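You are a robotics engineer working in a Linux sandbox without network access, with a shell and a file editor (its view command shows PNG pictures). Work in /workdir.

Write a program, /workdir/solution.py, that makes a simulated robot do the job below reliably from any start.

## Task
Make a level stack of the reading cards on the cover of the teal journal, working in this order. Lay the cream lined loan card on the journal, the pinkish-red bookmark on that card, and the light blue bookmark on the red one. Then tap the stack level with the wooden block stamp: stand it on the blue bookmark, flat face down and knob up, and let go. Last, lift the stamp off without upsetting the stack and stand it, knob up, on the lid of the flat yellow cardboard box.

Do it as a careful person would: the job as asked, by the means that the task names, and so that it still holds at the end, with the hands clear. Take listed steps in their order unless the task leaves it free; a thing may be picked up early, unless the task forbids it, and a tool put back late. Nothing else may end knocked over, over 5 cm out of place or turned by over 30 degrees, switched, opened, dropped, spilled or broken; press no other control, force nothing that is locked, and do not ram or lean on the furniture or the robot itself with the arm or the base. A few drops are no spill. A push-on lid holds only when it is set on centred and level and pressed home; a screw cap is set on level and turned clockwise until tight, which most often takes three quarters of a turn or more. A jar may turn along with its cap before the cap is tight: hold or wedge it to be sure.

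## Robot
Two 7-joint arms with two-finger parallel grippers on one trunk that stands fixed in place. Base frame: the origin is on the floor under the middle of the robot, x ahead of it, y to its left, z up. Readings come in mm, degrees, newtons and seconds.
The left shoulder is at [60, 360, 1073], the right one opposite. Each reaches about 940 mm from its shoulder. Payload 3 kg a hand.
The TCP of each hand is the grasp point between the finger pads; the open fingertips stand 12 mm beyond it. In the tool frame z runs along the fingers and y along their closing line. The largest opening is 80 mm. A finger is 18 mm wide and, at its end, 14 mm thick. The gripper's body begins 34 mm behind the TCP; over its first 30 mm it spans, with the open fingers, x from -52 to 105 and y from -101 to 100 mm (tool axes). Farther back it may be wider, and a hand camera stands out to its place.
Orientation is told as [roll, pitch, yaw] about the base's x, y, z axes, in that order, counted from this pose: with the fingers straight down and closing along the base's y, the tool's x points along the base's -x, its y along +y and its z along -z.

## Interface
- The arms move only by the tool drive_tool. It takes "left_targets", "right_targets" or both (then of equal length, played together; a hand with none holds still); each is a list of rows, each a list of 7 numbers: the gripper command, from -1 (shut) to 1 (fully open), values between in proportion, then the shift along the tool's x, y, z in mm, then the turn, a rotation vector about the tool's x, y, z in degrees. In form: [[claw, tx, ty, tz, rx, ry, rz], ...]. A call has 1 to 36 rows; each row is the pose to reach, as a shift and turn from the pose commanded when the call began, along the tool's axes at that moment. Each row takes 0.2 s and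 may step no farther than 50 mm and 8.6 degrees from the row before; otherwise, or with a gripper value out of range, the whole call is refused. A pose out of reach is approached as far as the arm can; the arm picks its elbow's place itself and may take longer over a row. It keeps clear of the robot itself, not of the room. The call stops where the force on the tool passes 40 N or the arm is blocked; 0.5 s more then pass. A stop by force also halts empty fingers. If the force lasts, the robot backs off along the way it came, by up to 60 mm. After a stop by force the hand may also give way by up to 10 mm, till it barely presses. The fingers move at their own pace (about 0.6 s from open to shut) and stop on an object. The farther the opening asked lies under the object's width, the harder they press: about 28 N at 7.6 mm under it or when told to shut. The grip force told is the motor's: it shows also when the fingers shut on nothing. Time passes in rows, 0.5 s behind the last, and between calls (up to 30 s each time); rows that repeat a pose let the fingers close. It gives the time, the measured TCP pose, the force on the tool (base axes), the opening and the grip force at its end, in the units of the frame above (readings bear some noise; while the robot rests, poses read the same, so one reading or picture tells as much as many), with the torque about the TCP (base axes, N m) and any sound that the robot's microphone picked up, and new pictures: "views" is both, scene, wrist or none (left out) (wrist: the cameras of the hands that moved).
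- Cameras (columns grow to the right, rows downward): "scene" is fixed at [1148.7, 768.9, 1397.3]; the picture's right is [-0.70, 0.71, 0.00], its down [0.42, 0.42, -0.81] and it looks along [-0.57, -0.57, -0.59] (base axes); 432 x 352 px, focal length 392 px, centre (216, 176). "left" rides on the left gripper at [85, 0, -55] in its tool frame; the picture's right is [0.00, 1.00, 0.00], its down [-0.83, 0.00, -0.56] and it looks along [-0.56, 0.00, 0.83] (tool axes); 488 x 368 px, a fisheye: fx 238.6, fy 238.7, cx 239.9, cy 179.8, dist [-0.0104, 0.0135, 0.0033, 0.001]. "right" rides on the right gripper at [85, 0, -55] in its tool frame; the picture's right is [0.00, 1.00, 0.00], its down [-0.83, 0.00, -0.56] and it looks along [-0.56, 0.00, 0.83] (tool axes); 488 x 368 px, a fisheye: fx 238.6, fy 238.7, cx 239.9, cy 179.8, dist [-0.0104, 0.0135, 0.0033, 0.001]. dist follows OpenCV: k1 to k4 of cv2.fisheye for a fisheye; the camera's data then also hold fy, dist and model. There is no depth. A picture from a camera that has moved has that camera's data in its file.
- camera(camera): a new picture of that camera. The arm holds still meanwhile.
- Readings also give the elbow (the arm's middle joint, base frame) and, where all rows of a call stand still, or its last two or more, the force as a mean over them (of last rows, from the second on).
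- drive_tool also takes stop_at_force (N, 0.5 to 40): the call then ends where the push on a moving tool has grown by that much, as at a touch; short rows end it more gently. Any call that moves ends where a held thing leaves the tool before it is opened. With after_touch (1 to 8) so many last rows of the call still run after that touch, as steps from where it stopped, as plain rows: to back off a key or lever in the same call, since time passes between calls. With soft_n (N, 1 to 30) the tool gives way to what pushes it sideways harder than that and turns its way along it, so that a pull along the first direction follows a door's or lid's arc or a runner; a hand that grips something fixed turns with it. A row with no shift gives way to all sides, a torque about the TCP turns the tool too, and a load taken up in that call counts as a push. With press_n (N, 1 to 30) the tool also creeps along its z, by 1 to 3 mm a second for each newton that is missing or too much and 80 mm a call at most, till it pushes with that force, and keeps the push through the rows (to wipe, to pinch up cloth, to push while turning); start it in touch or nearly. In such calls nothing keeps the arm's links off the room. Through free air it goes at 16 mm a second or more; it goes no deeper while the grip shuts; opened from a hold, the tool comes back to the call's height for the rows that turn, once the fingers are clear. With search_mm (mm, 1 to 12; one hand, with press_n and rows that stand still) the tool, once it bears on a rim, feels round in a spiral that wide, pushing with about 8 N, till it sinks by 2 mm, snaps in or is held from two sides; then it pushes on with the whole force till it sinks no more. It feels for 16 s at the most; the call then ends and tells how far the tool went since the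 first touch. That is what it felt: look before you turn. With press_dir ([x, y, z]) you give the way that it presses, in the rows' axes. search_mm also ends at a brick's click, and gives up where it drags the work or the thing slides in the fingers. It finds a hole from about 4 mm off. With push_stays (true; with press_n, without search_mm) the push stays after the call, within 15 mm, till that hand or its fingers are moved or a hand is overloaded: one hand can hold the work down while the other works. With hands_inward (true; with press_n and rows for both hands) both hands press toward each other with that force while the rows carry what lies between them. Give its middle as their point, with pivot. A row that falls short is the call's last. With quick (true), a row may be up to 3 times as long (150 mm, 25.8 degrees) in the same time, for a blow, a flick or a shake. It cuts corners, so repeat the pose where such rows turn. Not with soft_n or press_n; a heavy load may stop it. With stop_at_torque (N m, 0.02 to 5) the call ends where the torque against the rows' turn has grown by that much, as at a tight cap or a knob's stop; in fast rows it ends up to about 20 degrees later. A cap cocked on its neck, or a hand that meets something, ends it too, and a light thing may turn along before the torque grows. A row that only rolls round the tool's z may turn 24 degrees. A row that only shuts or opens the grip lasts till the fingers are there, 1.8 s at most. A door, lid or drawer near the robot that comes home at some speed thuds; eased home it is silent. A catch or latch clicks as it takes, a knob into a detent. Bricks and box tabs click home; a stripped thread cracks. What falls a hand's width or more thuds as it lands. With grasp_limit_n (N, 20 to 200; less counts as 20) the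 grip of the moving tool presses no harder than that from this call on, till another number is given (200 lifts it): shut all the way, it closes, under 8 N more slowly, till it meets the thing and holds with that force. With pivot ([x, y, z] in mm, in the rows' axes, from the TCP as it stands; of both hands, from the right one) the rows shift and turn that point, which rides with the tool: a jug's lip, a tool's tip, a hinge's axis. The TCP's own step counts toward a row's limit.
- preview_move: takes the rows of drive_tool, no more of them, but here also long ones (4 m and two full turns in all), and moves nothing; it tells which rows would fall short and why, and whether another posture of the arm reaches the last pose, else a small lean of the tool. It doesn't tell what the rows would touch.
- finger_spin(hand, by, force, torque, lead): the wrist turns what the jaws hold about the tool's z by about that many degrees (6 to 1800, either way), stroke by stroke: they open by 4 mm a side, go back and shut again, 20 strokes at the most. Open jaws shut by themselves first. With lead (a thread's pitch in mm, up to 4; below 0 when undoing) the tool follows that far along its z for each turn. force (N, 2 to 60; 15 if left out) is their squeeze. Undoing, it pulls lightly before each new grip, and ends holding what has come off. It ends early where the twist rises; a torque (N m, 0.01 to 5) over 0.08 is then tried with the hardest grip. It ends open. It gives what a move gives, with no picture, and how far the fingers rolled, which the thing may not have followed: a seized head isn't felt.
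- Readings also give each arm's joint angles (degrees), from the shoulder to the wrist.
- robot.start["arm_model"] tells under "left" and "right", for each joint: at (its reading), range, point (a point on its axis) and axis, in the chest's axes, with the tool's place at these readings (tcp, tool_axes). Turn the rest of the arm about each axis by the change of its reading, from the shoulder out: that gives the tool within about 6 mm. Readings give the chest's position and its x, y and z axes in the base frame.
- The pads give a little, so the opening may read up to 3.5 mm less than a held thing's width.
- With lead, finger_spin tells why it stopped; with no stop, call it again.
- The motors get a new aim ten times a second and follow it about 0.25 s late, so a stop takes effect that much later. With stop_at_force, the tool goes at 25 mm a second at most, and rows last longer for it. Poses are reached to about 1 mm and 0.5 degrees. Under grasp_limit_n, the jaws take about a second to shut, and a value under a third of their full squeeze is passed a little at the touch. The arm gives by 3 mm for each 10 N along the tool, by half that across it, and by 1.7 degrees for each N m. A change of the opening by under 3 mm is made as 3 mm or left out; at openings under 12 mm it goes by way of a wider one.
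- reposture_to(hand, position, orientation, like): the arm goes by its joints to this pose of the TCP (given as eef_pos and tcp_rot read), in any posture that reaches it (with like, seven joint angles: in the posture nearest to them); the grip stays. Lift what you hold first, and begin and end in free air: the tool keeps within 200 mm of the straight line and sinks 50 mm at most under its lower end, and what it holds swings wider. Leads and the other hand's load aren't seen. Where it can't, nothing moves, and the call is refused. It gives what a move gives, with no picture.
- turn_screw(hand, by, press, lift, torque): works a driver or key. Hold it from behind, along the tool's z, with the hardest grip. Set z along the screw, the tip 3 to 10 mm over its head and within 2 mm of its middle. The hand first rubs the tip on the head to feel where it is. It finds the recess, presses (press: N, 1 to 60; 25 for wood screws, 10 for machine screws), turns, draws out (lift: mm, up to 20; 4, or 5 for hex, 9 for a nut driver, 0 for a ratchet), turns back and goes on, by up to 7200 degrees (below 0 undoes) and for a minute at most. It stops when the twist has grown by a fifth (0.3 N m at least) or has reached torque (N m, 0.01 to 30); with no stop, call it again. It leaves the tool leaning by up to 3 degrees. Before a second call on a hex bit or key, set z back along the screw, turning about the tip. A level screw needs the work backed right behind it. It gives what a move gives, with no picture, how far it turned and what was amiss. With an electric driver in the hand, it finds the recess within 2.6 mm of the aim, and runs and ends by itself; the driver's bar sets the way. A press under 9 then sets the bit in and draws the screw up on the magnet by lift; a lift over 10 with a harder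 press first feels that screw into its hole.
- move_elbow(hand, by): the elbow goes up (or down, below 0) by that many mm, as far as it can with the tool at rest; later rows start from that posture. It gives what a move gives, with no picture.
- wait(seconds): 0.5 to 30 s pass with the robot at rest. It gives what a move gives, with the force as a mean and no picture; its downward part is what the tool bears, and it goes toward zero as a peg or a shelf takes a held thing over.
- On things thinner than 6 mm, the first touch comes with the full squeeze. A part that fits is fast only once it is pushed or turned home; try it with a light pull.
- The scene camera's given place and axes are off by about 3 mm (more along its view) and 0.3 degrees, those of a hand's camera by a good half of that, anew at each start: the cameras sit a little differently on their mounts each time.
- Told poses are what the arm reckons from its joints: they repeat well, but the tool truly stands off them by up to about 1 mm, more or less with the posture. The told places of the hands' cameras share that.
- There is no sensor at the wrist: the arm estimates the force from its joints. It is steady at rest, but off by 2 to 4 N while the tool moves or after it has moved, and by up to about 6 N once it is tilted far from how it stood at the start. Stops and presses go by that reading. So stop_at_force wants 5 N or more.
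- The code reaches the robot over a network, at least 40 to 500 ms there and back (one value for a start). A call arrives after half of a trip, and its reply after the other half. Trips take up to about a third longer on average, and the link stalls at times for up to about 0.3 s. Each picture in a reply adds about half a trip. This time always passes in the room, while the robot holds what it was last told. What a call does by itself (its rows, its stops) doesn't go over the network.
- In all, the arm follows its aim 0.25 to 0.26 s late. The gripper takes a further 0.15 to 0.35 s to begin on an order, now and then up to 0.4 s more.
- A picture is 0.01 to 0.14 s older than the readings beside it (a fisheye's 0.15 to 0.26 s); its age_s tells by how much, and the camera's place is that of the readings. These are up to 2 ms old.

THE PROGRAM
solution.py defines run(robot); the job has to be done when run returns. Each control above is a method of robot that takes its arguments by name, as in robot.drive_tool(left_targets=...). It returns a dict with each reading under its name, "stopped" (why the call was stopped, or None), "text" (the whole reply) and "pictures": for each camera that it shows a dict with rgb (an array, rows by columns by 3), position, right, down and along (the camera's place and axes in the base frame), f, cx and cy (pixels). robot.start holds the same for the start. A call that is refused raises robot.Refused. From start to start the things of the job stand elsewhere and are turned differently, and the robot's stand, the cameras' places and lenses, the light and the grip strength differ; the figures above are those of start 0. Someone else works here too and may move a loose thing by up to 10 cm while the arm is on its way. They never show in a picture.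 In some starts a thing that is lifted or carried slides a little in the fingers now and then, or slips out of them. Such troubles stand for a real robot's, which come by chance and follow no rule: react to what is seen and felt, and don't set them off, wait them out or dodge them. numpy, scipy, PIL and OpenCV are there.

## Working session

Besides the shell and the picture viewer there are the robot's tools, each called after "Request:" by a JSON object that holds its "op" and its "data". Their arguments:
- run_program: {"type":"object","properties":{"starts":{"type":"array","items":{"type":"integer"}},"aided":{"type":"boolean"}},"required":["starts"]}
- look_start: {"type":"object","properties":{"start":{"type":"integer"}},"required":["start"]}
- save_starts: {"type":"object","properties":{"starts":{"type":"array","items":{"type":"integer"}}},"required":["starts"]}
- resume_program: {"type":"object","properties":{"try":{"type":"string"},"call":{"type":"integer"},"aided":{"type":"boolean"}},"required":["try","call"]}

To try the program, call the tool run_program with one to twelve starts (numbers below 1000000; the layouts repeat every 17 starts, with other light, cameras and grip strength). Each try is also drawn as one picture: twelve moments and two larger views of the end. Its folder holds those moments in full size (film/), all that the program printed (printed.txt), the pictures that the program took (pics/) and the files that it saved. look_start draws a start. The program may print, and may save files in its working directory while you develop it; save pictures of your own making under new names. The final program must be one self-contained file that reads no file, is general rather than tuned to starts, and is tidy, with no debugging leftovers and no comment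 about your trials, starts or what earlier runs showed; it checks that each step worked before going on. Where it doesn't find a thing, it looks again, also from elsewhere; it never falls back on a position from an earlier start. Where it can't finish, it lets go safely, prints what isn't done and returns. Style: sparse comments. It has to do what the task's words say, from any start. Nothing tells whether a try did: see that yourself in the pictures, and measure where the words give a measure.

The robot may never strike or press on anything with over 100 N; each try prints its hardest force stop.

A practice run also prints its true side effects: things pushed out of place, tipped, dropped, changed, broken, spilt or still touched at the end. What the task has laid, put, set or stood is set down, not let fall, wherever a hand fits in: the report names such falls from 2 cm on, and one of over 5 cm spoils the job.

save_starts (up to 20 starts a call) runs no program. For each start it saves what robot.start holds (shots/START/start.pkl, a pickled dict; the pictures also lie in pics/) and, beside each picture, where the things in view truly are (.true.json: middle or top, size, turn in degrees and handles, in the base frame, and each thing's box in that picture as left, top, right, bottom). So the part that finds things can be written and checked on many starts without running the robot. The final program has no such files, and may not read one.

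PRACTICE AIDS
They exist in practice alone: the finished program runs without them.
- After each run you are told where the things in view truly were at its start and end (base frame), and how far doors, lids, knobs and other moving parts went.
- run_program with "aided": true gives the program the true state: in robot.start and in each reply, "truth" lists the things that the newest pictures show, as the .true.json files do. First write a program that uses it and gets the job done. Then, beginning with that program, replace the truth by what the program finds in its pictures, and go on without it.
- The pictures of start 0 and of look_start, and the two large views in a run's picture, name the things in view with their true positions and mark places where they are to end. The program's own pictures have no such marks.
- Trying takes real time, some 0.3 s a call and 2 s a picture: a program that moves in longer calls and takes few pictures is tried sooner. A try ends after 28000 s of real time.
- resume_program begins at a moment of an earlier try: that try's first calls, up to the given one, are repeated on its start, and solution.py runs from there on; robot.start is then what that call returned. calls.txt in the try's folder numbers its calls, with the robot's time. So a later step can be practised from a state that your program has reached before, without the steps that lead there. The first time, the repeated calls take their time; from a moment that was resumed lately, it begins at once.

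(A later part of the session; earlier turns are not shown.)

Request:
{"op": "run_program", "data": {"starts": [112,113,114,115,116,117,118,119,120,121,122,123]}}

```text
start 112: the program ran to its end; ended at 387 s after 178 calls; force stops 0; side effects: none; picture: runs/027_start112/film.png
truly, at the start (base frame, mm): loan card middle [722.0, 382.0, 760.0], turned 88.0 degrees; hand-bound journal middle [615.0, 172.0, 769.0], turned 149.0 degrees; wooden bookmark middle [725.0, -33.0, 761.0], turned 148.0 degrees; wooden bookmark middle [725.0, -160.0, 761.0], turned -154.0 degrees; rubber stamp middle [824.0, 102.0, 796.0], turned 13.0 degrees; book plate box middle [665.0, -329.0, 771.0], turned -37.0 degrees; tag embosser lever middle [933.0, -171.0, 979.0], turned to -0.0 degrees (shut 0.0, open 70.0); leather tag middle [898.0, -270.0, 762.0], turned -85.0 degrees; phone middle [817.0, 833.0, 764.0], turned -79.0 degrees
truly, at the end (base frame, mm): loan card middle [620.0, 175.0, 778.0], turned 59.0 degrees; hand-bound journal middle [615.0, 172.0, 769.0], turned 149.0 degrees; wooden bookmark middle [617.0, 176.0, 780.0], turned 59.0 degrees; wooden bookmark middle [616.0, 174.0, 783.0], turned -121.0 degrees; rubber stamp middle [662.0, -330.0, 818.0], turned 53.0 degrees; book plate box middle [665.0, -329.0, 771.0], turned -37.0 degrees
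truly, parts that move: tag embosser lever turns from 0 (shut) to 70 (open) degrees: -0 at the start, -0 to -0 on the way, -0 at the end; badge press lever turns from 0 (shut) to 70 (open) degrees: -0 at the start, -0 to -0 on the way, -0 at the end; badge press ram slides from -1 (shut) to 34 (open) mm: -0 at the start, -0 to -0 on the way, -0 at the end; badge press die slide slides from 0 (shut) to 65 (open) mm: 0 at the start, 0 to 0 on the way, 0 at the end; nail lamp 60 second button slides from 0 (shut) to 3 (open) mm: -0 at the start, -0 to -0 on the way, -0 at the end; nail lamp 30 second button slides from 0 (shut) to 3 (open) mm: -0 at the start, -0 to -0 on the way, -0 at the end; nail lamp tray slides from 0 (shut) to 120 (open) mm: 0 at the start, 0 to 0 on the way, 0 at the end; tag embosser ram slides from -1 (shut) to 30 (open) mm: -0 at the start, -0 to -0 on the way, -0 at the end

start 113: the program ran to its end; ended at 289 s after 147 calls; force stops 0; side effects: none; picture: runs/027_start113/film.png
truly, at the start (base frame, mm): loan card middle [566.0, 507.0, 760.0], turned 104.0 degrees; hand-bound journal middle [645.0, 249.0, 769.0], turned 106.0 degrees; wooden bookmark middle [598.0, 36.0, 761.0], turned -29.0 degrees; wooden bookmark middle [578.0, -76.0, 761.0], turned 35.0 degrees; rubber stamp middle [761.0, 135.0, 796.0], turned -124.0 degrees; book plate box middle [708.0, -252.0, 771.0], turned 53.0 degrees; tag embosser lever middle [878.0, -138.0, 979.0], turned to -0.0 degrees (shut 0.0, open 70.0); badge middle [806.0, -12.0, 763.0], turned -87.0 degrees; press-on nail set middle [776.0, 357.0, 771.0], turned -87.0 degrees; leather tag middle [839.0, -236.0, 762.0], turned -87.0 degrees; tag embosser ram middle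 [893.0, -137.0, 824.0], slid to -0.0 (shut -1.0, open 30.0); press-on nail set middle [821.0, 359.0, 771.0], turned -83.0 degrees
truly, at the end (base frame, mm): loan card middle [648.0, 248.0, 778.0], turned 16.0 degrees; hand-bound journal middle [645.0, 249.0, 769.0], turned 106.0 degrees; wooden bookmark middle [648.0, 245.0, 780.0], turned 16.0 degrees; wooden bookmark middle [645.0, 241.0, 783.0], turned 16.0 degrees; rubber stamp middle [703.0, -251.0, 818.0], turned -159.0 degrees; book plate box middle [709.0, -252.0, 771.0], turned 52.0 degrees
truly, parts that move: tag embosser lever turns from 0 (shut) to 70 (open) degrees: -0 at the start, -0 to -0 on the way, -0 at the end; tag embosser ram slides from -1 (shut) to 30 (open) mm: -0 at the start, -0 to -0 on the way, -0 at the end; badge press lever turns from 0 (shut) to 70 (open) degrees: -0 at the start, -0 to -0 on the way, -0 at the end; badge press ram slides from -1 (shut) to 34 (open) mm: -0 at the start, -0 to -0 on the way, -0 at the end; badge press die slide slides from 0 (shut) to 65 (open) mm: 0 at the start, 0 to 0 on the way, 0 at the end; nail lamp 60 second button slides from 0 (shut) to 3 (open) mm: -0 at the start, -0 to -0 on the way, -0 at the end; nail lamp 30 second button slides from 0 (shut) to 3 (open) mm: -0 at the start, -0 to -0 on the way, -0 at the end; nail lamp tray slides from 0 (shut) to 120 (open) mm: 0 at the start, 0 to 0 on the way, 0 at the end

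start 114: the program ran to its end; ended at 291 s after 146 calls; force stops 0; side effects: none; picture: runs/027_start114/film.png
truly, at the start (base frame, mm): loan card middle [707.0, 426.0, 760.0], turned -70.0 degrees; hand-bound journal middle [695.0, 105.0, 769.0], turned -107.0 degrees; wooden bookmark middle [622.0, -101.0, 761.0], turned 81.0 degrees; wooden bookmark middle [751.0, -145.0, 761.0], turned 86.0 degrees; rubber stamp middle [838.0, 325.0, 796.0], turned -61.0 degrees; book plate box middle [588.0, -341.0, 771.0], turned -129.0 degrees; tag embosser lever middle [881.0, -284.0, 979.0], turned to -0.0 degrees (shut 0.0, open 70.0); press-on nail set middle [839.0, 220.0, 771.0], turned -94.0 degrees; press-on nail set middle [883.0, 217.0, 771.0], turned -90.0 degrees; badge middle [825.0, -150.0, 763.0], turned -94.0 degrees; tag embosser ram middle [897.0, -285.0, 824.0], slid to -0.0 (shut -1.0, open 30.0); leather tag middle [831.0, -376.0, 762.0], turned -94.0 degrees; press-on nail set middle [928.0, 214.0, 771.0], turned -86.0 degrees; badge middle [893.0, -154.0, 763.0], turned -85.0 degrees; nail lamp 60 second button middle [1016.0, 334.0, 852.0], slid to -0.0 (shut 0.0, open 3.0); badge press lever middle [931.0, -37.0, 1064.0], turned to -0.0 degrees (shut 0.0, open 70.0)
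truly, at the end (base frame, mm): loan card middle [693.0, 106.0, 778.0], turned -17.0 degrees; hand-bound journal middle [695.0, 105.0, 769.0], turned -107.0 degrees; wooden bookmark middle [693.0, 106.0, 780.0], turned 163.0 degrees; wooden bookmark middle [696.0, 104.0, 783.0], turned -16.0 degrees; rubber stamp middle [587.0, -340.0, 818.0], turned -126.0 degrees; book plate box middle [589.0, -341.0, 771.0], turned -129.0 degrees
truly, parts that move: tag embosser lever turns from 0 (shut) to 70 (open) degrees: -0 at the start, -0 to -0 on the way, -0 at the end; tag embosser ram slides from -1 (shut) to 30 (open) mm: -0 at the start, -0 to -0 on the way, -0 at the end; nail lamp 60 second button slides from 0 (shut) to 3 (open) mm: -0 at the start, -0 to -0 on the way, -0 at the end; badge press lever turns from 0 (shut) to 70 (open) degrees: -0 at the start, -0 to -0 on the way, -0 at the end; badge press ram slides from -1 (shut) to 34 (open) mm: -0 at the start, -0 to -0 on the way, -0 at the end; nail lamp 30 second button slides from 0 (shut) to 3 (open) mm: -0 at the start, -0 to -0 on the way, -0 at the end; badge press die slide slides from 0 (shut) to 65 (open) mm: 0 at the start, 0 to 0 on the way, 0 at the end; book press hand wheel turns from 0 (shut) to 1080 (open) degrees: 0 at the start, 0 to 0 on the way, 0 at the end

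start 115: the program ran to its end; ended at 357 s after 163 calls; force stops 0; side effects: none; picture: runs/027_start115/film.png
truly, at the start (base frame, mm): loan card middle [530.0, 473.0, 760.0], turned 144.0 degrees; hand-bound journal middle [615.0, 194.0, 769.0], turned -172.0 degrees; wooden bookmark middle [594.0, -6.0, 761.0], turned 93.0 degrees; wooden bookmark middle [750.0, -124.0, 761.0], turned -172.0 degrees; rubber stamp middle [678.0, 68.0, 796.0], turned -174.0 degrees; book plate box middle [612.0, -250.0, 771.0], turned 172.0 degrees; press-on nail set middle [760.0, 355.0, 771.0], turned -83.0 degrees; press-on nail set middle [805.0, 361.0, 771.0], turned -79.0 degrees; press-on nail set middle [849.0, 366.0, 771.0], turned -75.0 degrees; badge press lever middle [896.0, 119.0, 1064.0], turned to -0.0 degrees (shut 0.0, open 70.0); tag embosser lever middle [891.0, -133.0, 979.0], turned to -0.0 degrees (shut 0.0, open 70.0); badge press ram middle [918.0, 122.0, 853.0], slid to -0.0 (shut -1.0, open 34.0); nail lamp 60 second button middle [915.0, 499.0, 852.0], slid to -0.0 (shut 0.0, open 3.0); badge press die slide middle [911.0, 121.0, 787.0], slid to 0.0 (shut 0.0, open 65.0); nail lamp 30 second button middle [906.0, 578.0, 852.0], slid to -0.0 (shut 0.0, open 3.0); badge middle [812.0, -11.0, 763.0], turned -83.0 degrees
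truly, at the end (base frame, mm): loan card middle [616.0, 195.0, 778.0], turned 98.0 degrees; hand-bound journal middle [615.0, 194.0, 769.0], turned -172.0 degrees; wooden bookmark middle [615.0, 196.0, 780.0], turned 98.0 degrees; wooden bookmark middle [613.0, 197.0, 783.0], turned -82.0 degrees; rubber stamp middle [613.0, -249.0, 818.0], turned 143.0 degrees; book plate box middle [613.0, -251.0, 771.0], turned 172.0 degrees
truly, parts that move: badge press lever turns from 0 (shut) to 70 (open) degrees: -0 at the start, -0 to -0 on the way, -0 at the end; tag embosser lever turns from 0 (shut) to 70 (open) degrees: -0 at the start, -0 to -0 on the way, -0 at the end; badge press ram slides from -1 (shut) to 34 (open) mm: -0 at the start, -0 to -0 on the way, -0 at the end; nail lamp 60 second button slides from 0 (shut) to 3 (open) mm: -0 at the start, -0 to -0 on the way, -0 at the end; badge press die slide slides from 0 (shut) to 65 (open) mm: 0 at the start, 0 to 0 on the way, 0 at the end; nail lamp 30 second button slides from 0 (shut) to 3 (open) mm: -0 at the start, -0 to -0 on the way, -0 at the end; tag embosser ram slides from -1 (shut) to 30 (open) mm: -0 at the start, -0 to -0 on the way, -0 at the end; nail lamp tray slides from 0 (shut) to 120 (open) mm: 0 at the start, 0 to 0 on the way, 0 at the end

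start 116: the program ran to its end; ended at 677 s after 347 calls; force stops 1, the hardest at 40 N; side effects: none; picture: runs/027_start116/film.png
truly, at the start (base frame, mm): loan card middle [762.0, 467.0, 760.0], turned 103.0 degrees; hand-bound journal middle [652.0, 279.0, 769.0], turned 136.0 degrees; wooden bookmark middle [789.0, 65.0, 761.0], turned 107.0 degrees; wooden bookmark middle [627.0, -81.0, 761.0], turned -94.0 degrees; rubber stamp middle [836.0, 192.0, 796.0], turned 113.0 degrees; book plate box middle [717.0, -75.0, 771.0], turned -179.0 degrees; tag embosser lever middle [901.0, -210.0, 979.0], turned to -0.0 degrees (shut 0.0, open 70.0); badge middle [832.0, -82.0, 763.0], turned -88.0 degrees; tag embosser ram middle [917.0, -209.0, 824.0], slid to -0.0 (shut -1.0, open 30.0); leather tag middle [860.0, -306.0, 762.0], turned -88.0 degrees; badge middle [900.0, -80.0, 763.0], turned -79.0 degrees; press-on nail set middle [809.0, 287.0, 771.0], turned -88.0 degrees; badge press lever middle [926.0, 41.0, 1064.0], turned to -0.0 degrees (shut 0.0, open 70.0); press-on nail set middle [854.0, 289.0, 771.0], turned -84.0 degrees; leather tag middle [955.0, -303.0, 762.0], turned -83.0 degrees; badge press ram middle [948.0, 42.0, 853.0], slid to -0.0 (shut -1.0, open 34.0)
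truly, at the end (base frame, mm): loan card middle [651.0, 280.0, 778.0], turned 58.0 degrees; hand-bound journal middle [652.0, 279.0, 769.0], turned 136.0 degrees; wooden bookmark middle [653.0, 279.0, 780.0], turned 59.0 degrees; wooden bookmark middle [652.0, 283.0, 783.0], turned -122.0 degrees; rubber stamp middle [718.0, -74.0, 818.0], turned 66.0 degrees; book plate box middle [719.0, -76.0, 771.0], turned -179.0 degrees
truly, parts that move: tag embosser lever turns from 0 (shut) to 70 (open) degrees: -0 at the start, -0 to -0 on the way, -0 at the end; tag embosser ram slides from -1 (shut) to 30 (open) mm: -0 at the start, -0 to -0 on the way, -0 at the end; badge press lever turns from 0 (shut) to 70 (open) degrees: -0 at the start, -0 to -0 on the way, -0 at the end; badge press ram slides from -1 (shut) to 34 (open) mm: -0 at the start, -0 to -0 on the way, -0 at the end; badge press die slide slides from 0 (shut) to 65 (open) mm: 0 at the start, 0 to 0 on the way, 0 at the end; nail lamp 60 second button slides from 0 (shut) to 3 (open) mm: -0 at the start, -0 to -0 on the way, -0 at the end; nail lamp 30 second button slides from 0 (shut) to 3 (open) mm: -0 at the start, -0 to -0 on the way, -0 at the end; book press hand wheel turns from 0 (shut) to 1080 (open) degrees: 0 at the start, 0 to 0 on the way, 0 at the end
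Setback: the red slipped from the fingers
Setback: there is no way to handle the blue
Setback: there is no way to handle the blue
Setback: the stamp slipped from the fingers

start 117: the program ran to its end; ended at 393 s after 178 calls; force stops 0; side effects: none; picture: runs/027_start117/film.png
truly, at the start (base frame, mm): loan card middle [657.0, 466.0, 760.0], turned 75.0 degrees; hand-bound journal middle [648.0, 194.0, 769.0], turned 90.0 degrees; wooden bookmark middle [583.0, 50.0, 761.0], turned -64.0 degrees; wooden bookmark middle [649.0, -228.0, 761.0], turned 150.0 degrees; rubber stamp middle [746.0, 369.0, 796.0], turned 83.0 degrees; book plate box middle [842.0, -377.0, 771.0], turned -58.0 degrees; press-on nail set middle [795.0, 356.0, 771.0], turned -84.0 degrees; tag embosser lever middle [924.0, -132.0, 979.0], turned to -0.0 degrees (shut 0.0, open 70.0); press-on nail set middle [840.0, 361.0, 771.0], turned -80.0 degrees; press-on nail set middle [884.0, 366.0, 771.0], turned -76.0 degrees; leather tag middle [890.0, -232.0, 762.0], turned -84.0 degrees; badge press lever middle [930.0, 120.0, 1064.0], turned to -0.0 degrees (shut 0.0, open 70.0); tag embosser ram middle [939.0, -131.0, 824.0], slid to -0.0 (shut -1.0, open 30.0); badge press ram middle [952.0, 122.0, 853.0], slid to -0.0 (shut -1.0, open 34.0); badge middle [846.0, -10.0, 763.0], turned -84.0 degrees
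truly, at the end (base frame, mm): loan card middle [647.0, 191.0, 778.0], turned 0.0 degrees; hand-bound journal middle [648.0, 194.0, 769.0], turned 90.0 degrees; wooden bookmark middle [647.0, 194.0, 780.0], turned 0.0 degrees; wooden bookmark middle [647.0, 195.0, 783.0], turned 0.0 degrees; rubber stamp middle [839.0, -379.0, 818.0], turned -120.0 degrees; book plate box middle [842.0, -377.0, 771.0], turned -58.0 degrees
truly, parts that move: tag embosser lever turns from 0 (shut) to 70 (open) degrees: -0 at the start, -0 to -0 on the way, -0 at the end; badge press lever turns from 0 (shut) to 70 (open) degrees: -0 at the start, -0 to -0 on the way, -0 at the end; tag embosser ram slides from -1 (shut) to 30 (open) mm: -0 at the start, -0 to -0 on the way, -0 at the end; badge press ram slides from -1 (shut) to 34 (open) mm: -0 at the start, -0 to -0 on the way, -0 at the end; badge press die slide slides from 0 (shut) to 65 (open) mm: 0 at the start, 0 to 0 on the way, 0 at the end; nail lamp 60 second button slides from 0 (shut) to 3 (open) mm: -0 at the start, -0 to -0 on the way, -0 at the end; nail lamp 30 second button slides from 0 (shut) to 3 (open) mm: -0 at the start, -0 to -0 on the way, -0 at the end; book press hand wheel turns from 0 (shut) to 1080 (open) degrees: 0 at the start, 0 to 0 on the way, 0 at the end

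start 118: the program ran to its end; ended at 431 s after 216 calls; force stops 0; side effects: none; picture: runs/027_start118/film.png
truly, at the start (base frame, mm): loan card middle [708.0, 402.0, 760.0], turned -157.0 degrees; hand-bound journal middle [653.0, 242.0, 769.0], turned 127.0 degrees; wooden bookmark middle [630.0, -84.0, 761.0], turned 155.0 degrees; wooden bookmark middle [580.0, -180.0, 761.0], turned -173.0 degrees; rubber stamp middle [835.0, -91.0, 796.0], turned 75.0 degrees; book plate box middle [640.0, -300.0, 771.0], turned -108.0 degrees; tag embosser lever middle [869.0, -312.0, 979.0], turned to -0.0 degrees (shut 0.0, open 70.0); badge middle [819.0, -176.0, 763.0], turned -96.0 degrees; tag embosser ram middle [885.0, -313.0, 824.0], slid to -0.0 (shut -1.0, open 30.0); leather tag middle [815.0, -402.0, 762.0], turned -96.0 degrees; badge press lever middle [929.0, -67.0, 1064.0], turned to -0.0 degrees (shut 0.0, open 70.0)
truly, at the end (base frame, mm): loan card middle [652.0, 245.0, 778.0], turned 43.0 degrees; hand-bound journal middle [653.0, 242.0, 769.0], turned 127.0 degrees; wooden bookmark middle [649.0, 251.0, 780.0], turned -137.0 degrees; wooden bookmark middle [646.0, 252.0, 783.0], turned -137.0 degrees; rubber stamp middle [642.0, -300.0, 818.0], turned 65.0 degrees; book plate box middle [640.0, -301.0, 771.0], turned -108.0 degrees
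truly, parts that move: tag embosser lever turns from 0 (shut) to 70 (open) degrees: -0 at the start, -0 to -0 on the way, -0 at the end; tag embosser ram slides from -1 (shut) to 30 (open) mm: -0 at the start, -0 to -0 on the way, -0 at the end; badge press lever turns from 0 (shut) to 70 (open) degrees: -0 at the start, -0 to -0 on the way, -0 at the end; badge press ram slides from -1 (shut) to 34 (open) mm: -0 at the start, -0 to -0 on the way, -0 at the end; badge press die slide slides from 0 (shut) to 65 (open) mm: 0 at the start, 0 to 0 on the way, 0 at the end; nail lamp 60 second button slides from 0 (shut) to 3 (open) mm: -0 at the start, -0 to -0 on the way, -0 at the end; nail lamp 30 second button slides from 0 (shut) to 3 (open) mm: -0 at the start, -0 to -0 on the way, -0 at the end; book press hand wheel turns from 0 (shut) to 1080 (open) degrees: 0 at the start, 0 to 0 on the way, 0 at the end
Setback: not found: box

start 119: the program ran to its end; ended at 456 s after 237 calls; force stops 0; side effects: none; picture: runs/027_start119/film.png
truly, at the start (base frame, mm): loan card middle [584.0, 507.0, 760.0], turned 117.0 degrees; hand-bound journal middle [674.0, 190.0, 769.0], turned -137.0 degrees; wooden bookmark middle [663.0, -33.0, 761.0], turned 132.0 degrees; wooden bookmark middle [623.0, -285.0, 761.0], turned -65.0 degrees; rubber stamp middle [871.0, 451.0, 796.0], turned 42.0 degrees; book plate box middle [787.0, -142.0, 771.0], turned 3.0 degrees; press-on nail set middle [817.0, 343.0, 771.0], turned -84.0 degrees; press-on nail set middle [862.0, 348.0, 771.0], turned -80.0 degrees; tag embosser lever middle [941.0, -147.0, 979.0], turned to -0.0 degrees (shut 0.0, open 70.0); press-on nail set middle [907.0, 352.0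, 771.0], turned -76.0 degrees; leather tag middle [906.0, -246.0, 762.0], turned -84.0 degrees; badge press lever middle [950.0, 106.0, 1064.0], turned to -0.0 degrees (shut 0.0, open 70.0); tag embosser ram middle [957.0, -145.0, 824.0], slid to -0.0 (shut -1.0, open 30.0); nail lamp 60 second button middle [974.0, 485.0, 852.0], slid to -0.0 (shut 0.0, open 3.0); badge middle [864.0, -24.0, 763.0], turned -84.0 degrees; badge press ram middle [972.0, 108.0, 853.0], slid to -0.0 (shut -1.0, open 34.0)
truly, at the end (base frame, mm): loan card middle [670.0, 195.0, 778.0], turned 132.0 degrees; hand-bound journal middle [674.0, 190.0, 769.0], turned -137.0 degrees; wooden bookmark middle [669.0, 195.0, 780.0], turned 132.0 degrees; wooden bookmark middle [668.0, 193.0, 783.0], turned -48.0 degrees; rubber stamp middle [787.0, -142.0, 818.0], turned -25.0 degrees; book plate box middle [787.0, -142.0, 771.0], turned 3.0 degrees
truly, parts that move: tag embosser lever turns from 0 (shut) to 70 (open) degrees: -0 at the start, -0 to -0 on the way, -0 at the end; badge press lever turns from 0 (shut) to 70 (open) degrees: -0 at the start, -0 to -0 on the way, -0 at the end; tag embosser ram slides from -1 (shut) to 30 (open) mm: -0 at the start, -0 to -0 on the way, -0 at the end; nail lamp 60 second button slides from 0 (shut) to 3 (open) mm: -0 at the start, -0 to -0 on the way, -0 at the end; badge press ram slides from -1 (shut) to 34 (open) mm: -0 at the start, -0 to -0 on the way, -0 at the end; badge press die slide slides from 0 (shut) to 65 (open) mm: 0 at the start, 0 to 0 on the way, 0 at the end; nail lamp 30 second button slides from 0 (shut) to 3 (open) mm: -0 at the start, -0 to -0 on the way, -0 at the end; book press hand wheel turns from 0 (shut) to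 1080 (open) degrees: 0 at the start, 0 to 0 on the way, 0 at the end
Setback: the fingers missed the blue

start 120: the program ran to its end; ended at 294 s after 149 calls; force stops 0; side effects: none; picture: runs/027_start120/film.png
truly, at the start (base frame, mm): loan card middle [729.0, 493.0, 760.0], turned 121.0 degrees; hand-bound journal middle [598.0, 62.0, 769.0], turned 24.0 degrees; wooden bookmark middle [596.0, -91.0, 761.0], turned 0.0 degrees; wooden bookmark middle [590.0, -193.0, 761.0], turned 128.0 degrees; rubber stamp middle [883.0, 120.0, 796.0], turned -136.0 degrees; book plate box middle [735.0, -437.0, 771.0], turned 123.0 degrees; tag embosser lever middle [863.0, -251.0, 979.0], turned to -0.0 degrees (shut 0.0, open 70.0); tag embosser ram middle [878.0, -252.0, 824.0], slid to -0.0 (shut -1.0, open 30.0); leather tag middle [812.0, -343.0, 762.0], turned -94.0 degrees; badge middle [807.0, -117.0, 763.0], turned -94.0 degrees; badge middle [875.0, -121.0, 763.0], turned -85.0 degrees; leather tag middle [906.0, -349.0, 762.0], turned -89.0 degrees; badge press lever middle [913.0, -4.0, 1064.0], turned to -0.0 degrees (shut 0.0, open 70.0); badge middle [943.0, -126.0, 763.0], turned -76.0 degrees; badge press ram middle [935.0, -5.0, 853.0], slid to -0.0 (shut -1.0, open 34.0); book press hand wheel middle [927.0, -566.0, 952.0], turned to 0.0 degrees (shut 0.0, open 1080.0)
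truly, at the end (base frame, mm): loan card middle [598.0, 61.0, 778.0], turned 114.0 degrees; hand-bound journal middle [598.0, 62.0, 769.0], turned 24.0 degrees; wooden bookmark middle [597.0, 61.0, 780.0], turned -66.0 degrees; wooden bookmark middle [595.0, 61.0, 783.0], turned 114.0 degrees; rubber stamp middle [729.0, -438.0, 818.0], turned -25.0 degrees; book plate box middle [735.0, -437.0, 771.0], turned 123.0 degrees
truly, parts that move: tag embosser lever turns from 0 (shut) to 70 (open) degrees: -0 at the start, -0 to -0 on the way, -0 at the end; tag embosser ram slides from -1 (shut) to 30 (open) mm: -0 at the start, -0 to -0 on the way, -0 at the end; badge press lever turns from 0 (shut) to 70 (open) degrees: -0 at the start, -0 to -0 on the way, -0 at the end; badge press ram slides from -1 (shut) to 34 (open) mm: -0 at the start, -0 to -0 on the way, -0 at the end; book press hand wheel turns from 0 (shut) to 1080 (open) degrees: 0 at the start, 0 to 0 on the way, 0 at the end; nail lamp 60 second button slides from 0 (shut) to 3 (open) mm: -0 at the start, -0 to -0 on the way, -0 at the end; badge press die slide slides from 0 (shut) to 65 (open) mm: 0 at the start, 0 to 0 on the way, 0 at the end; book press platen slides from -1 (shut) to 40 (open) mm: 0 at the start, 0 to 0 on the way, 0 at the end

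start 121: the program ran to its end; ended at 454 s after 215 calls; force stops 0; side effects: none; picture: runs/027_start121/film.png
truly, at the start (base frame, mm): loan card middle [608.0, 291.0, 760.0], turned -142.0 degrees; hand-bound journal middle [583.0, 38.0, 769.0], turned -168.0 degrees; wooden bookmark middle [730.0, -98.0, 761.0], turned 81.0 degrees; wooden bookmark middle [614.0, -247.0, 761.0], turned -125.0 degrees; rubber stamp middle [781.0, 82.0, 796.0], turned -140.0 degrees; book plate box middle [708.0, -484.0, 771.0], turned 22.0 degrees; press-on nail set middle [800.0, 286.0, 771.0], turned -86.0 degrees; press-on nail set middle [845.0, 289.0, 771.0], turned -82.0 degrees; press-on nail set middle [890.0, 293.0, 771.0], turned -78.0 degrees; badge press lever middle [928.0, 45.0, 1064.0], turned to -0.0 degrees (shut 0.0, open 70.0); badge press ram middle [949.0, 46.0, 853.0], slid to -0.0 (shut -1.0, open 34.0); badge press die slide middle [942.0, 46.0, 787.0], slid to 0.0 (shut 0.0, open 65.0); tag embosser lever middle [913.0, -207.0, 979.0], turned to -0.0 degrees (shut 0.0, open 70.0); badge middle [839.0, -82.0, 763.0], turned -86.0 degrees; nail lamp 60 second button middle [960.0, 423.0, 852.0], slid to -0.0 (shut 0.0, open 3.0); badge middle [906.0, -77.0, 763.0], turned -77.0 degrees
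truly, at the end (base frame, mm): loan card middle [585.0, 42.0, 778.0], turned 103.0 degrees; hand-bound journal middle [583.0, 38.0, 769.0], turned -168.0 degrees; wooden bookmark middle [584.0, 43.0, 780.0], turned 103.0 degrees; wooden bookmark middle [586.0, 34.0, 783.0], turned -79.0 degrees; rubber stamp middle [707.0, -485.0, 818.0], turned 85.0 degrees; book plate box middle [708.0, -484.0, 771.0], turned 22.0 degrees
truly, parts that move: badge press lever turns from 0 (shut) to 70 (open) degrees: -0 at the start, -0 to -0 on the way, -0 at the end; badge press ram slides from -1 (shut) to 34 (open) mm: -0 at the start, -0 to -0 on the way, -0 at the end; badge press die slide slides from 0 (shut) to 65 (open) mm: 0 at the start, 0 to 0 on the way, 0 at the end; tag embosser lever turns from 0 (shut) to 70 (open) degrees: -0 at the start, -0 to -0 on the way, -0 at the end; nail lamp 60 second button slides from 0 (shut) to 3 (open) mm: -0 at the start, -0 to -0 on the way, -0 at the end; nail lamp 30 second button slides from 0 (shut) to 3 (open) mm: -0 at the start, -0 to -0 on the way, -0 at the end; nail lamp tray slides from 0 (shut) to 120 (open) mm: 0 at the start, 0 to 0 on the way, 0 at the end; photo printer ribbon lid turns from 0 (shut) to 100 (open) degrees: -0 at the start, -0 to -0 on the way, -0 at the end
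Setback: the blue slipped from the fingers
Setback: the stamp slipped from the fingers

start 122: the program ran to its end; ended at 313 s after 148 calls; force stops 0; side effects: none; picture: runs/027_start122/film.png
truly, at the start (base frame, mm): loan card middle [698.0, 347.0, 760.0], turned 164.0 degrees; hand-bound journal middle [680.0, -44.0, 769.0], turned 172.0 degrees; wooden bookmark middle [560.0, 49.0, 761.0], turned 94.0 degrees; wooden bookmark middle [658.0, -194.0, 761.0], turned 117.0 degrees; rubber stamp middle [871.0, 282.0, 796.0], turned -151.0 degrees; book plate box middle [664.0, -464.0, 771.0], turned 124.0 degrees; press-on nail set middle [830.0, 186.0, 771.0], turned -96.0 degrees; tag embosser lever middle [856.0, -319.0, 979.0], turned to -0.0 degrees (shut 0.0, open 70.0); badge middle [804.0, -184.0, 763.0], turned -96.0 degrees; press-on nail set middle [875.0, 181.0, 771.0], turned -92.0 degrees; badge press lever middle [914.0, -74.0, 1064.0], turned to -0.0 degrees (shut 0.0, open 70.0); tag embosser ram middle [871.0, -321.0, 824.0], slid to -0.0 (shut -1.0, open 30.0); press-on nail set middle [919.0, 177.0, 771.0], turned -88.0 degrees; badge middle [872.0, -190.0, 763.0], turned -87.0 degrees; leather tag middle [802.0, -410.0, 762.0], turned -96.0 degrees; nail lamp 60 second button middle [1011.0, 294.0, 852.0], slid to -0.0 (shut 0.0, open 3.0)
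truly, at the end (base frame, mm): loan card middle [683.0, -41.0, 778.0], turned 82.0 degrees; hand-bound journal middle [680.0, -44.0, 769.0], turned 172.0 degrees; wooden bookmark middle [682.0, -41.0, 780.0], turned 82.0 degrees; wooden bookmark middle [683.0, -45.0, 783.0], turned 82.0 degrees; rubber stamp middle [660.0, -465.0, 818.0], turned 59.0 degrees; book plate box middle [664.0, -464.0, 771.0], turned 124.0 degrees
truly, parts that move: tag embosser lever turns from 0 (shut) to 70 (open) degrees: -0 at the start, -0 to -0 on the way, -0 at the end; badge press lever turns from 0 (shut) to 70 (open) degrees: -0 at the start, -0 to -0 on the way, -0 at the end; tag embosser ram slides from -1 (shut) to 30 (open) mm: -0 at the start, -0 to -0 on the way, -0 at the end; nail lamp 60 second button slides from 0 (shut) to 3 (open) mm: -0 at the start, -0 to -0 on the way, -0 at the end; badge press ram slides from -1 (shut) to 34 (open) mm: -0 at the start, -0 to -0 on the way, -0 at the end; nail lamp 30 second button slides from 0 (shut) to 3 (open) mm: -0 at the start, -0 to -0 on the way, -0 at the end; badge press die slide slides from 0 (shut) to 65 (open) mm: 0 at the start, 0 to 0 on the way, 0 at the end; book press hand wheel turns from 0 (shut) to 1080 (open) degrees: 0 at the start, 0 to 0 on the way, 0 at the end

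start 123: the program ran to its end; ended at 713 s after 287 calls; force stops 0; side effects: none; picture: runs/027_start123/film.png
truly, at the start (base frame, mm): loan card middle [728.0, 483.0, 760.0], turned -45.0 degrees; hand-bound journal middle [646.0, 172.0, 769.0], turned 177.0 degrees; wooden bookmark middle [745.0, 149.0, 761.0], turned 93.0 degrees; wooden bookmark middle [697.0, -178.0, 761.0], turned 116.0 degrees; rubber stamp middle [791.0, 144.0, 796.0], turned 175.0 degrees; book plate box middle [661.0, -404.0, 771.0], turned 92.0 degrees; press-on nail set middle [780.0, 299.0, 771.0], turned -87.0 degrees; tag embosser lever middle [885.0, -196.0, 979.0], turned to -0.0 degrees (shut 0.0, open 70.0); badge middle [812.0, -70.0, 763.0], turned -87.0 degrees; press-on nail set middle [825.0, 301.0, 771.0], turned -83.0 degrees; tag embosser ram middle [900.0, -195.0, 824.0], slid to -0.0 (shut -1.0, open 30.0); leather tag middle [846.0, -294.0, 762.0], turned -87.0 degrees; badge middle [880.0, -66.0, 763.0], turned -78.0 degrees; press-on nail set middle [870.0, 304.0, 771.0], turned -79.0 degrees; badge press lever middle [903.0, 56.0, 1064.0], turned to -0.0 degrees (shut 0.0, open 70.0); badge press ram middle [925.0, 57.0, 853.0], slid to -0.0 (shut -1.0, open 34.0)
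truly, at the end (base frame, mm): loan card middle [644.0, 173.0, 778.0], turned -92.0 degrees; hand-bound journal middle [646.0, 172.0, 769.0], turned 178.0 degrees; wooden bookmark middle [642.0, 180.0, 780.0], turned 87.0 degrees; wooden bookmark middle [638.0, 166.0, 783.0], turned 82.0 degrees; rubber stamp middle [659.0, -407.0, 818.0], turned 92.0 degrees; book plate box middle [661.0, -404.0, 771.0], turned 92.0 degrees
truly, parts that move: tag embosser lever turns from 0 (shut) to 70 (open) degrees: -0 at the start, -0 to -0 on the way, -0 at the end; tag embosser ram slides from -1 (shut) to 30 (open) mm: -0 at the start, -0 to -0 on the way, -0 at the end; badge press lever turns from 0 (shut) to 70 (open) degrees: -0 at the start, -0 to -0 on the way, -0 at the end; badge press ram slides from -1 (shut) to 34 (open) mm: -0 at the start, -0 to -0 on the way, -0 at the end; badge press die slide slides from 0 (shut) to 65 (open) mm: 0 at the start, 0 to 0 on the way, 0 at the end; nail lamp 60 second button slides from 0 (shut) to 3 (open) mm: -0 at the start, -0 to -0 on the way, -0 at the end; nail lamp 30 second button slides from 0 (shut) to 3 (open) mm: -0 at the start, -0 to -0 on the way, -0 at the end; book press hand wheel turns from 0 (shut) to 1080 (open) degrees: 0 at the start, 0 to 0 on the way, 0 at the end
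Setback: the card slipped from the fingers
Setback: the stamp slipped from the fingers
```

```bash
cd /workdir; cat dev/taps.py; cat dev/strip.py
```

```text
__name__='x'
exec(open('/workdir/dev/lib.py').read()); import json
dbg=lambda *a:0
blue={95:(616,166),96:(642,249),97:(691,106),98:(619,197),99:(641,283),100:(650,191),101:(652,246),102:(671,187),103:(598,59),104:(582,37),105:(679,-45),106:(645,164)}
S=Image.new('RGB',(4*366,3*276))
for k,(n,at) in enumerate(blue.items()):
    best=(0,None,None); ball=np.array([*at,844.])
    for f in sorted(glob.glob(f'/workdir/runs/022_start{n}/pics/*t.json'))[-30:]:
        p=json.load(open(f)); p['rgb']=np.asarray(Image.open(f[:-4]+'png').convert('RGB'))
        if not 125<norm(np.array(p['position'])-ball)<190: continue
        s,q=find_stamp([View(p)],ground(*square(ball,14),844,2).reshape(-1,3))
        if s>best[0]: best=(s,f,q)
    print(n,round(best[0],2),best[1][-14:],'off the middle of the blue one by',norm(best[2][:2]-at).round(1))
    S.paste(Image.open(best[1][:-4]+'png').resize((366,276)),(366*(k%4),276*(k//4)))
S.save('/workdir/dev/o.png')
import sys,glob
from PIL import Image,ImageDraw
run,a,b=sys.argv[1],int(sys.argv[2]),int(sys.argv[3])
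fs=[f for f in sorted(glob.glob(f'/workdir/runs/{run}/pics/*t.png'))]
print(len(fs),[int(f.split('/')[-1][:3]) for f in fs]); fs=fs[a:b]
S=Image.new('RGB',(6*244,184*((len(fs)+5)//6)))
for k,f in enumerate(fs):
    i=Image.open(f).convert('RGB').resize((244,184)); ImageDraw.Draw(i).text((2,2),f.split('/')[-1][:5],fill=(255,255,0)); S.paste(i,(244*(k%6),184*(k//6)))
S.save(sys.argv[4] if len(sys.argv)>4 else '/workdir/dev/o.png')
```

```bash
cd /workdir; sed -i 's/^blue=.*/blue={112:(616,174),113:(645,241),114:(696,104),115:(613,197),116:(652,283),117:(647,195),118:(646,252),119:(668,193),120:(595,61),121:(586,34),122:(683,-45),123:(638,166)}/; s/022_start/027_start/; s/\[-30:\]/[-45:]/' dev/taps.py; OMP_NUM_THREADS=1 python dev/taps.py
```

```text
112 0.71 193_right.json off the middle of the blue one by 4.0
113 0.66 /154_left.json off the middle of the blue one by 3.4
114 0.64 /157_left.json off the middle of the blue one by 5.4
115 0.63 /175_left.json off the middle of the blue one by 2.1
116 0.61 /298_left.json off the middle of the blue one by 3.5
117 0.61 183_right.json off the middle of the blue one by 2.9
118 0.66 /173_left.json off the middle of the blue one by 6.5
119 0.63 /256_left.json off the middle of the blue one by 4.1
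120 0.55 157_right.json off the middle of the blue one by 8.1
121 0.67 229_right.json off the middle of the blue one by 1.0
122 0.7 160_right.json off the middle of the blue one by 3.5
123 0.64 /291_left.json off the middle of the blue one by 14.6
```

View /workdir/dev/o.png

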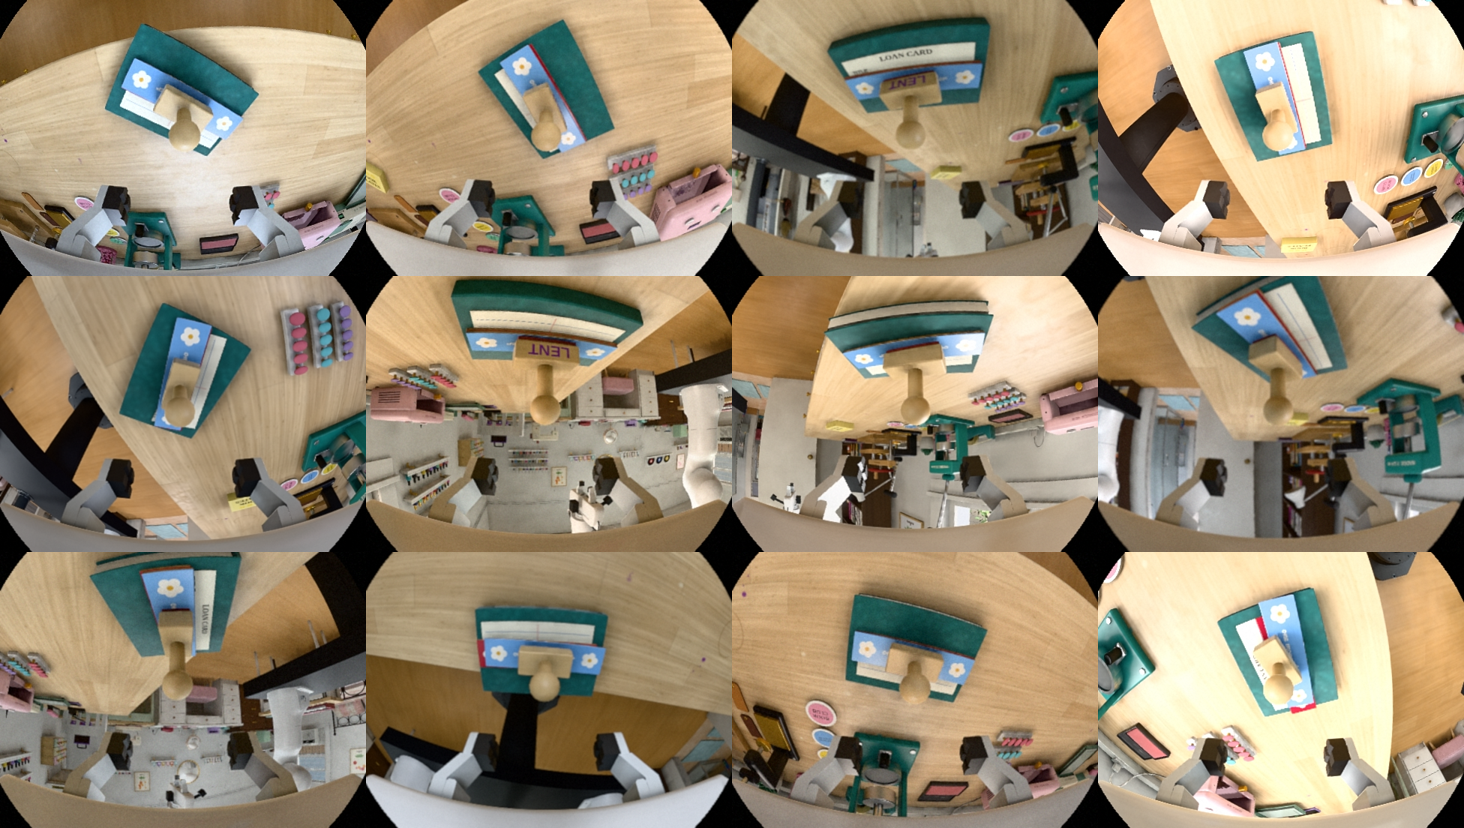

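```bash
cd /workdir; python dev/strip.py 027_start123 -30 999; sed -n '1,3p' runs/027_start123/calls.txt | cut -c1-200
```

```text
67 [0, 0, 2, 4, 7, 10, 12, 15, 17, 20, 22, 25, 38, 51, 54, 64, 68, 78, 79, 89, 112, 114, 116, 118, 121, 123, 125, 127, 130, 132, 137, 148, 152, 162, 165, 174, 185, 197, 198, 206, 210, 218, 226, 228, 238, 245, 248, 251, 253, 266, 268, 270, 272, 274, 276, 278, 281, 283, 285, 289, 291, 298, 305, 311, 318, 326, 330]
1 1.6 s drive_tool
2 2.0 s camera
3 4.6 s drive_tool
```

View /workdir/dev/o.png

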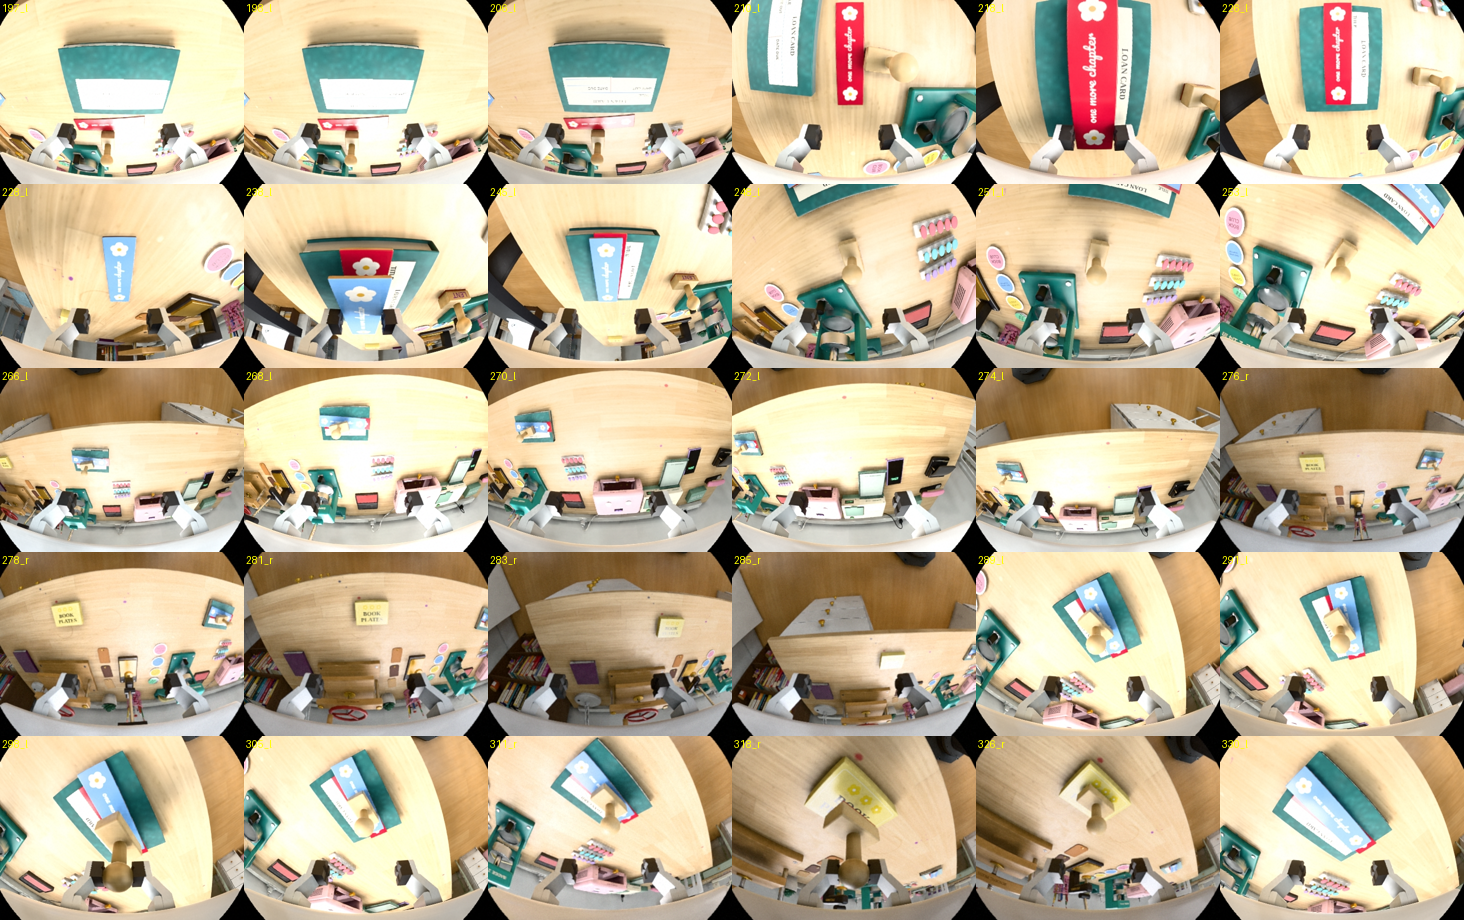

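```bash
cd /workdir; python dev/strip.py 027_start119 18 42
```

```text
53 [0, 0, 2, 4, 7, 9, 11, 14, 16, 18, 21, 23, 35, 45, 48, 58, 61, 71, 75, 85, 87, 96, 108, 121, 124, 133, 141, 144, 146, 161, 163, 165, 167, 169, 172, 174, 176, 178, 180, 186, 195, 202, 206, 209, 218, 225, 234, 246, 254, 256, 263, 271, 273]
```

View /workdir/dev/o.png

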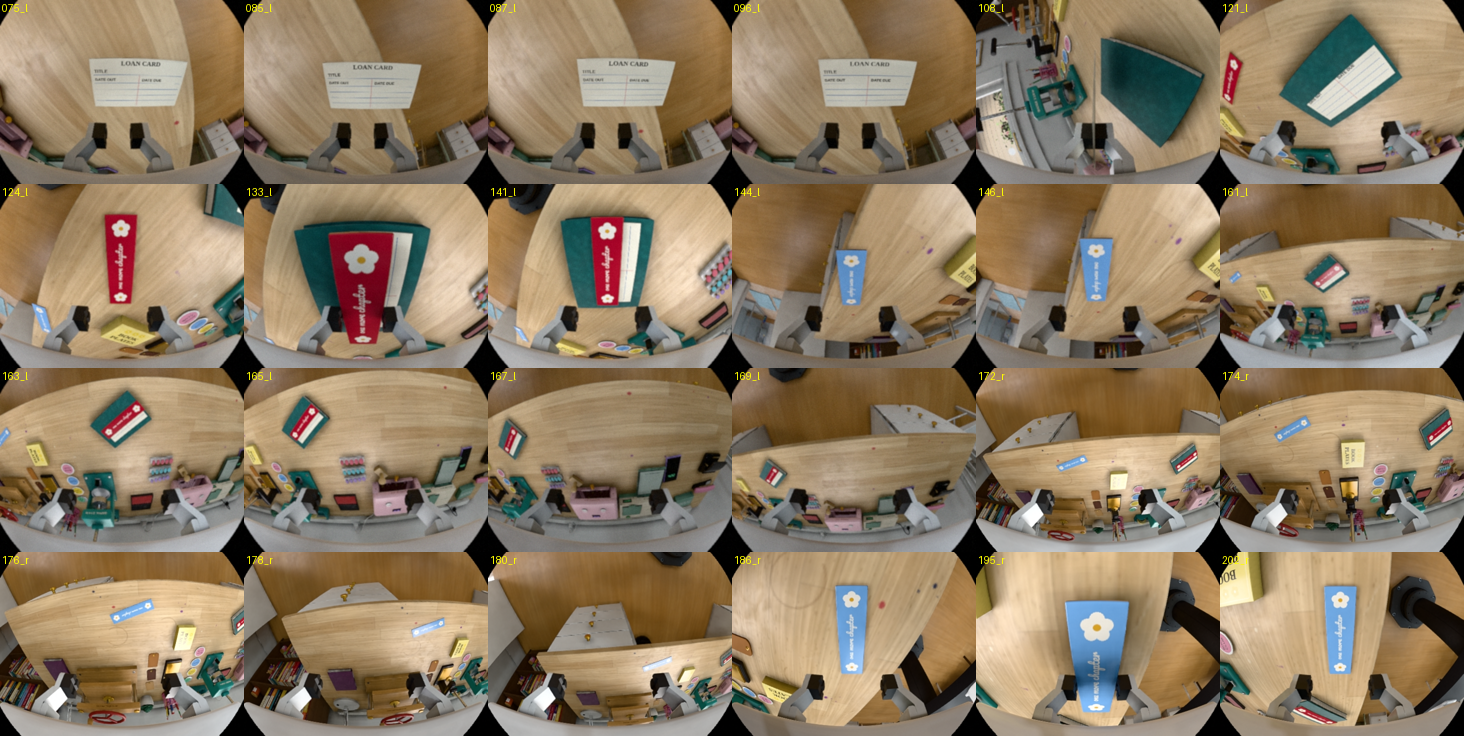

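```bash
cd /workdir; python dev/strip.py 027_start116 30 66 | cut -c1-420; cat runs/027_start116/printed.txt | head
```

```text
88 [0, 0, 2, 4, 7, 9, 11, 14, 16, 18, 21, 23, 35, 47, 51, 61, 64, 74, 76, 87, 99, 112, 113, 122, 124, 134, 137, 152, 154, 156, 158, 160, 163, 165, 167, 169, 171, 176, 185, 192, 194, 203, 205, 208, 210, 212, 215, 217, 219, 221, 223, 229, 237, 240, 242, 244, 246, 248, 250, 252, 254, 256, 262, 271, 279, 282, 289, 296, 298, 314, 316, 318, 320, 323, 325, 327, 329, 331, 333, 340, 347, 354, 357, 370, 373, 379, 386, 388]
Setback: the red slipped from the fingers
Setback: there is no way to handle the blue
Setback: there is no way to handle the blue
Setback: the stamp slipped from the fingers
```

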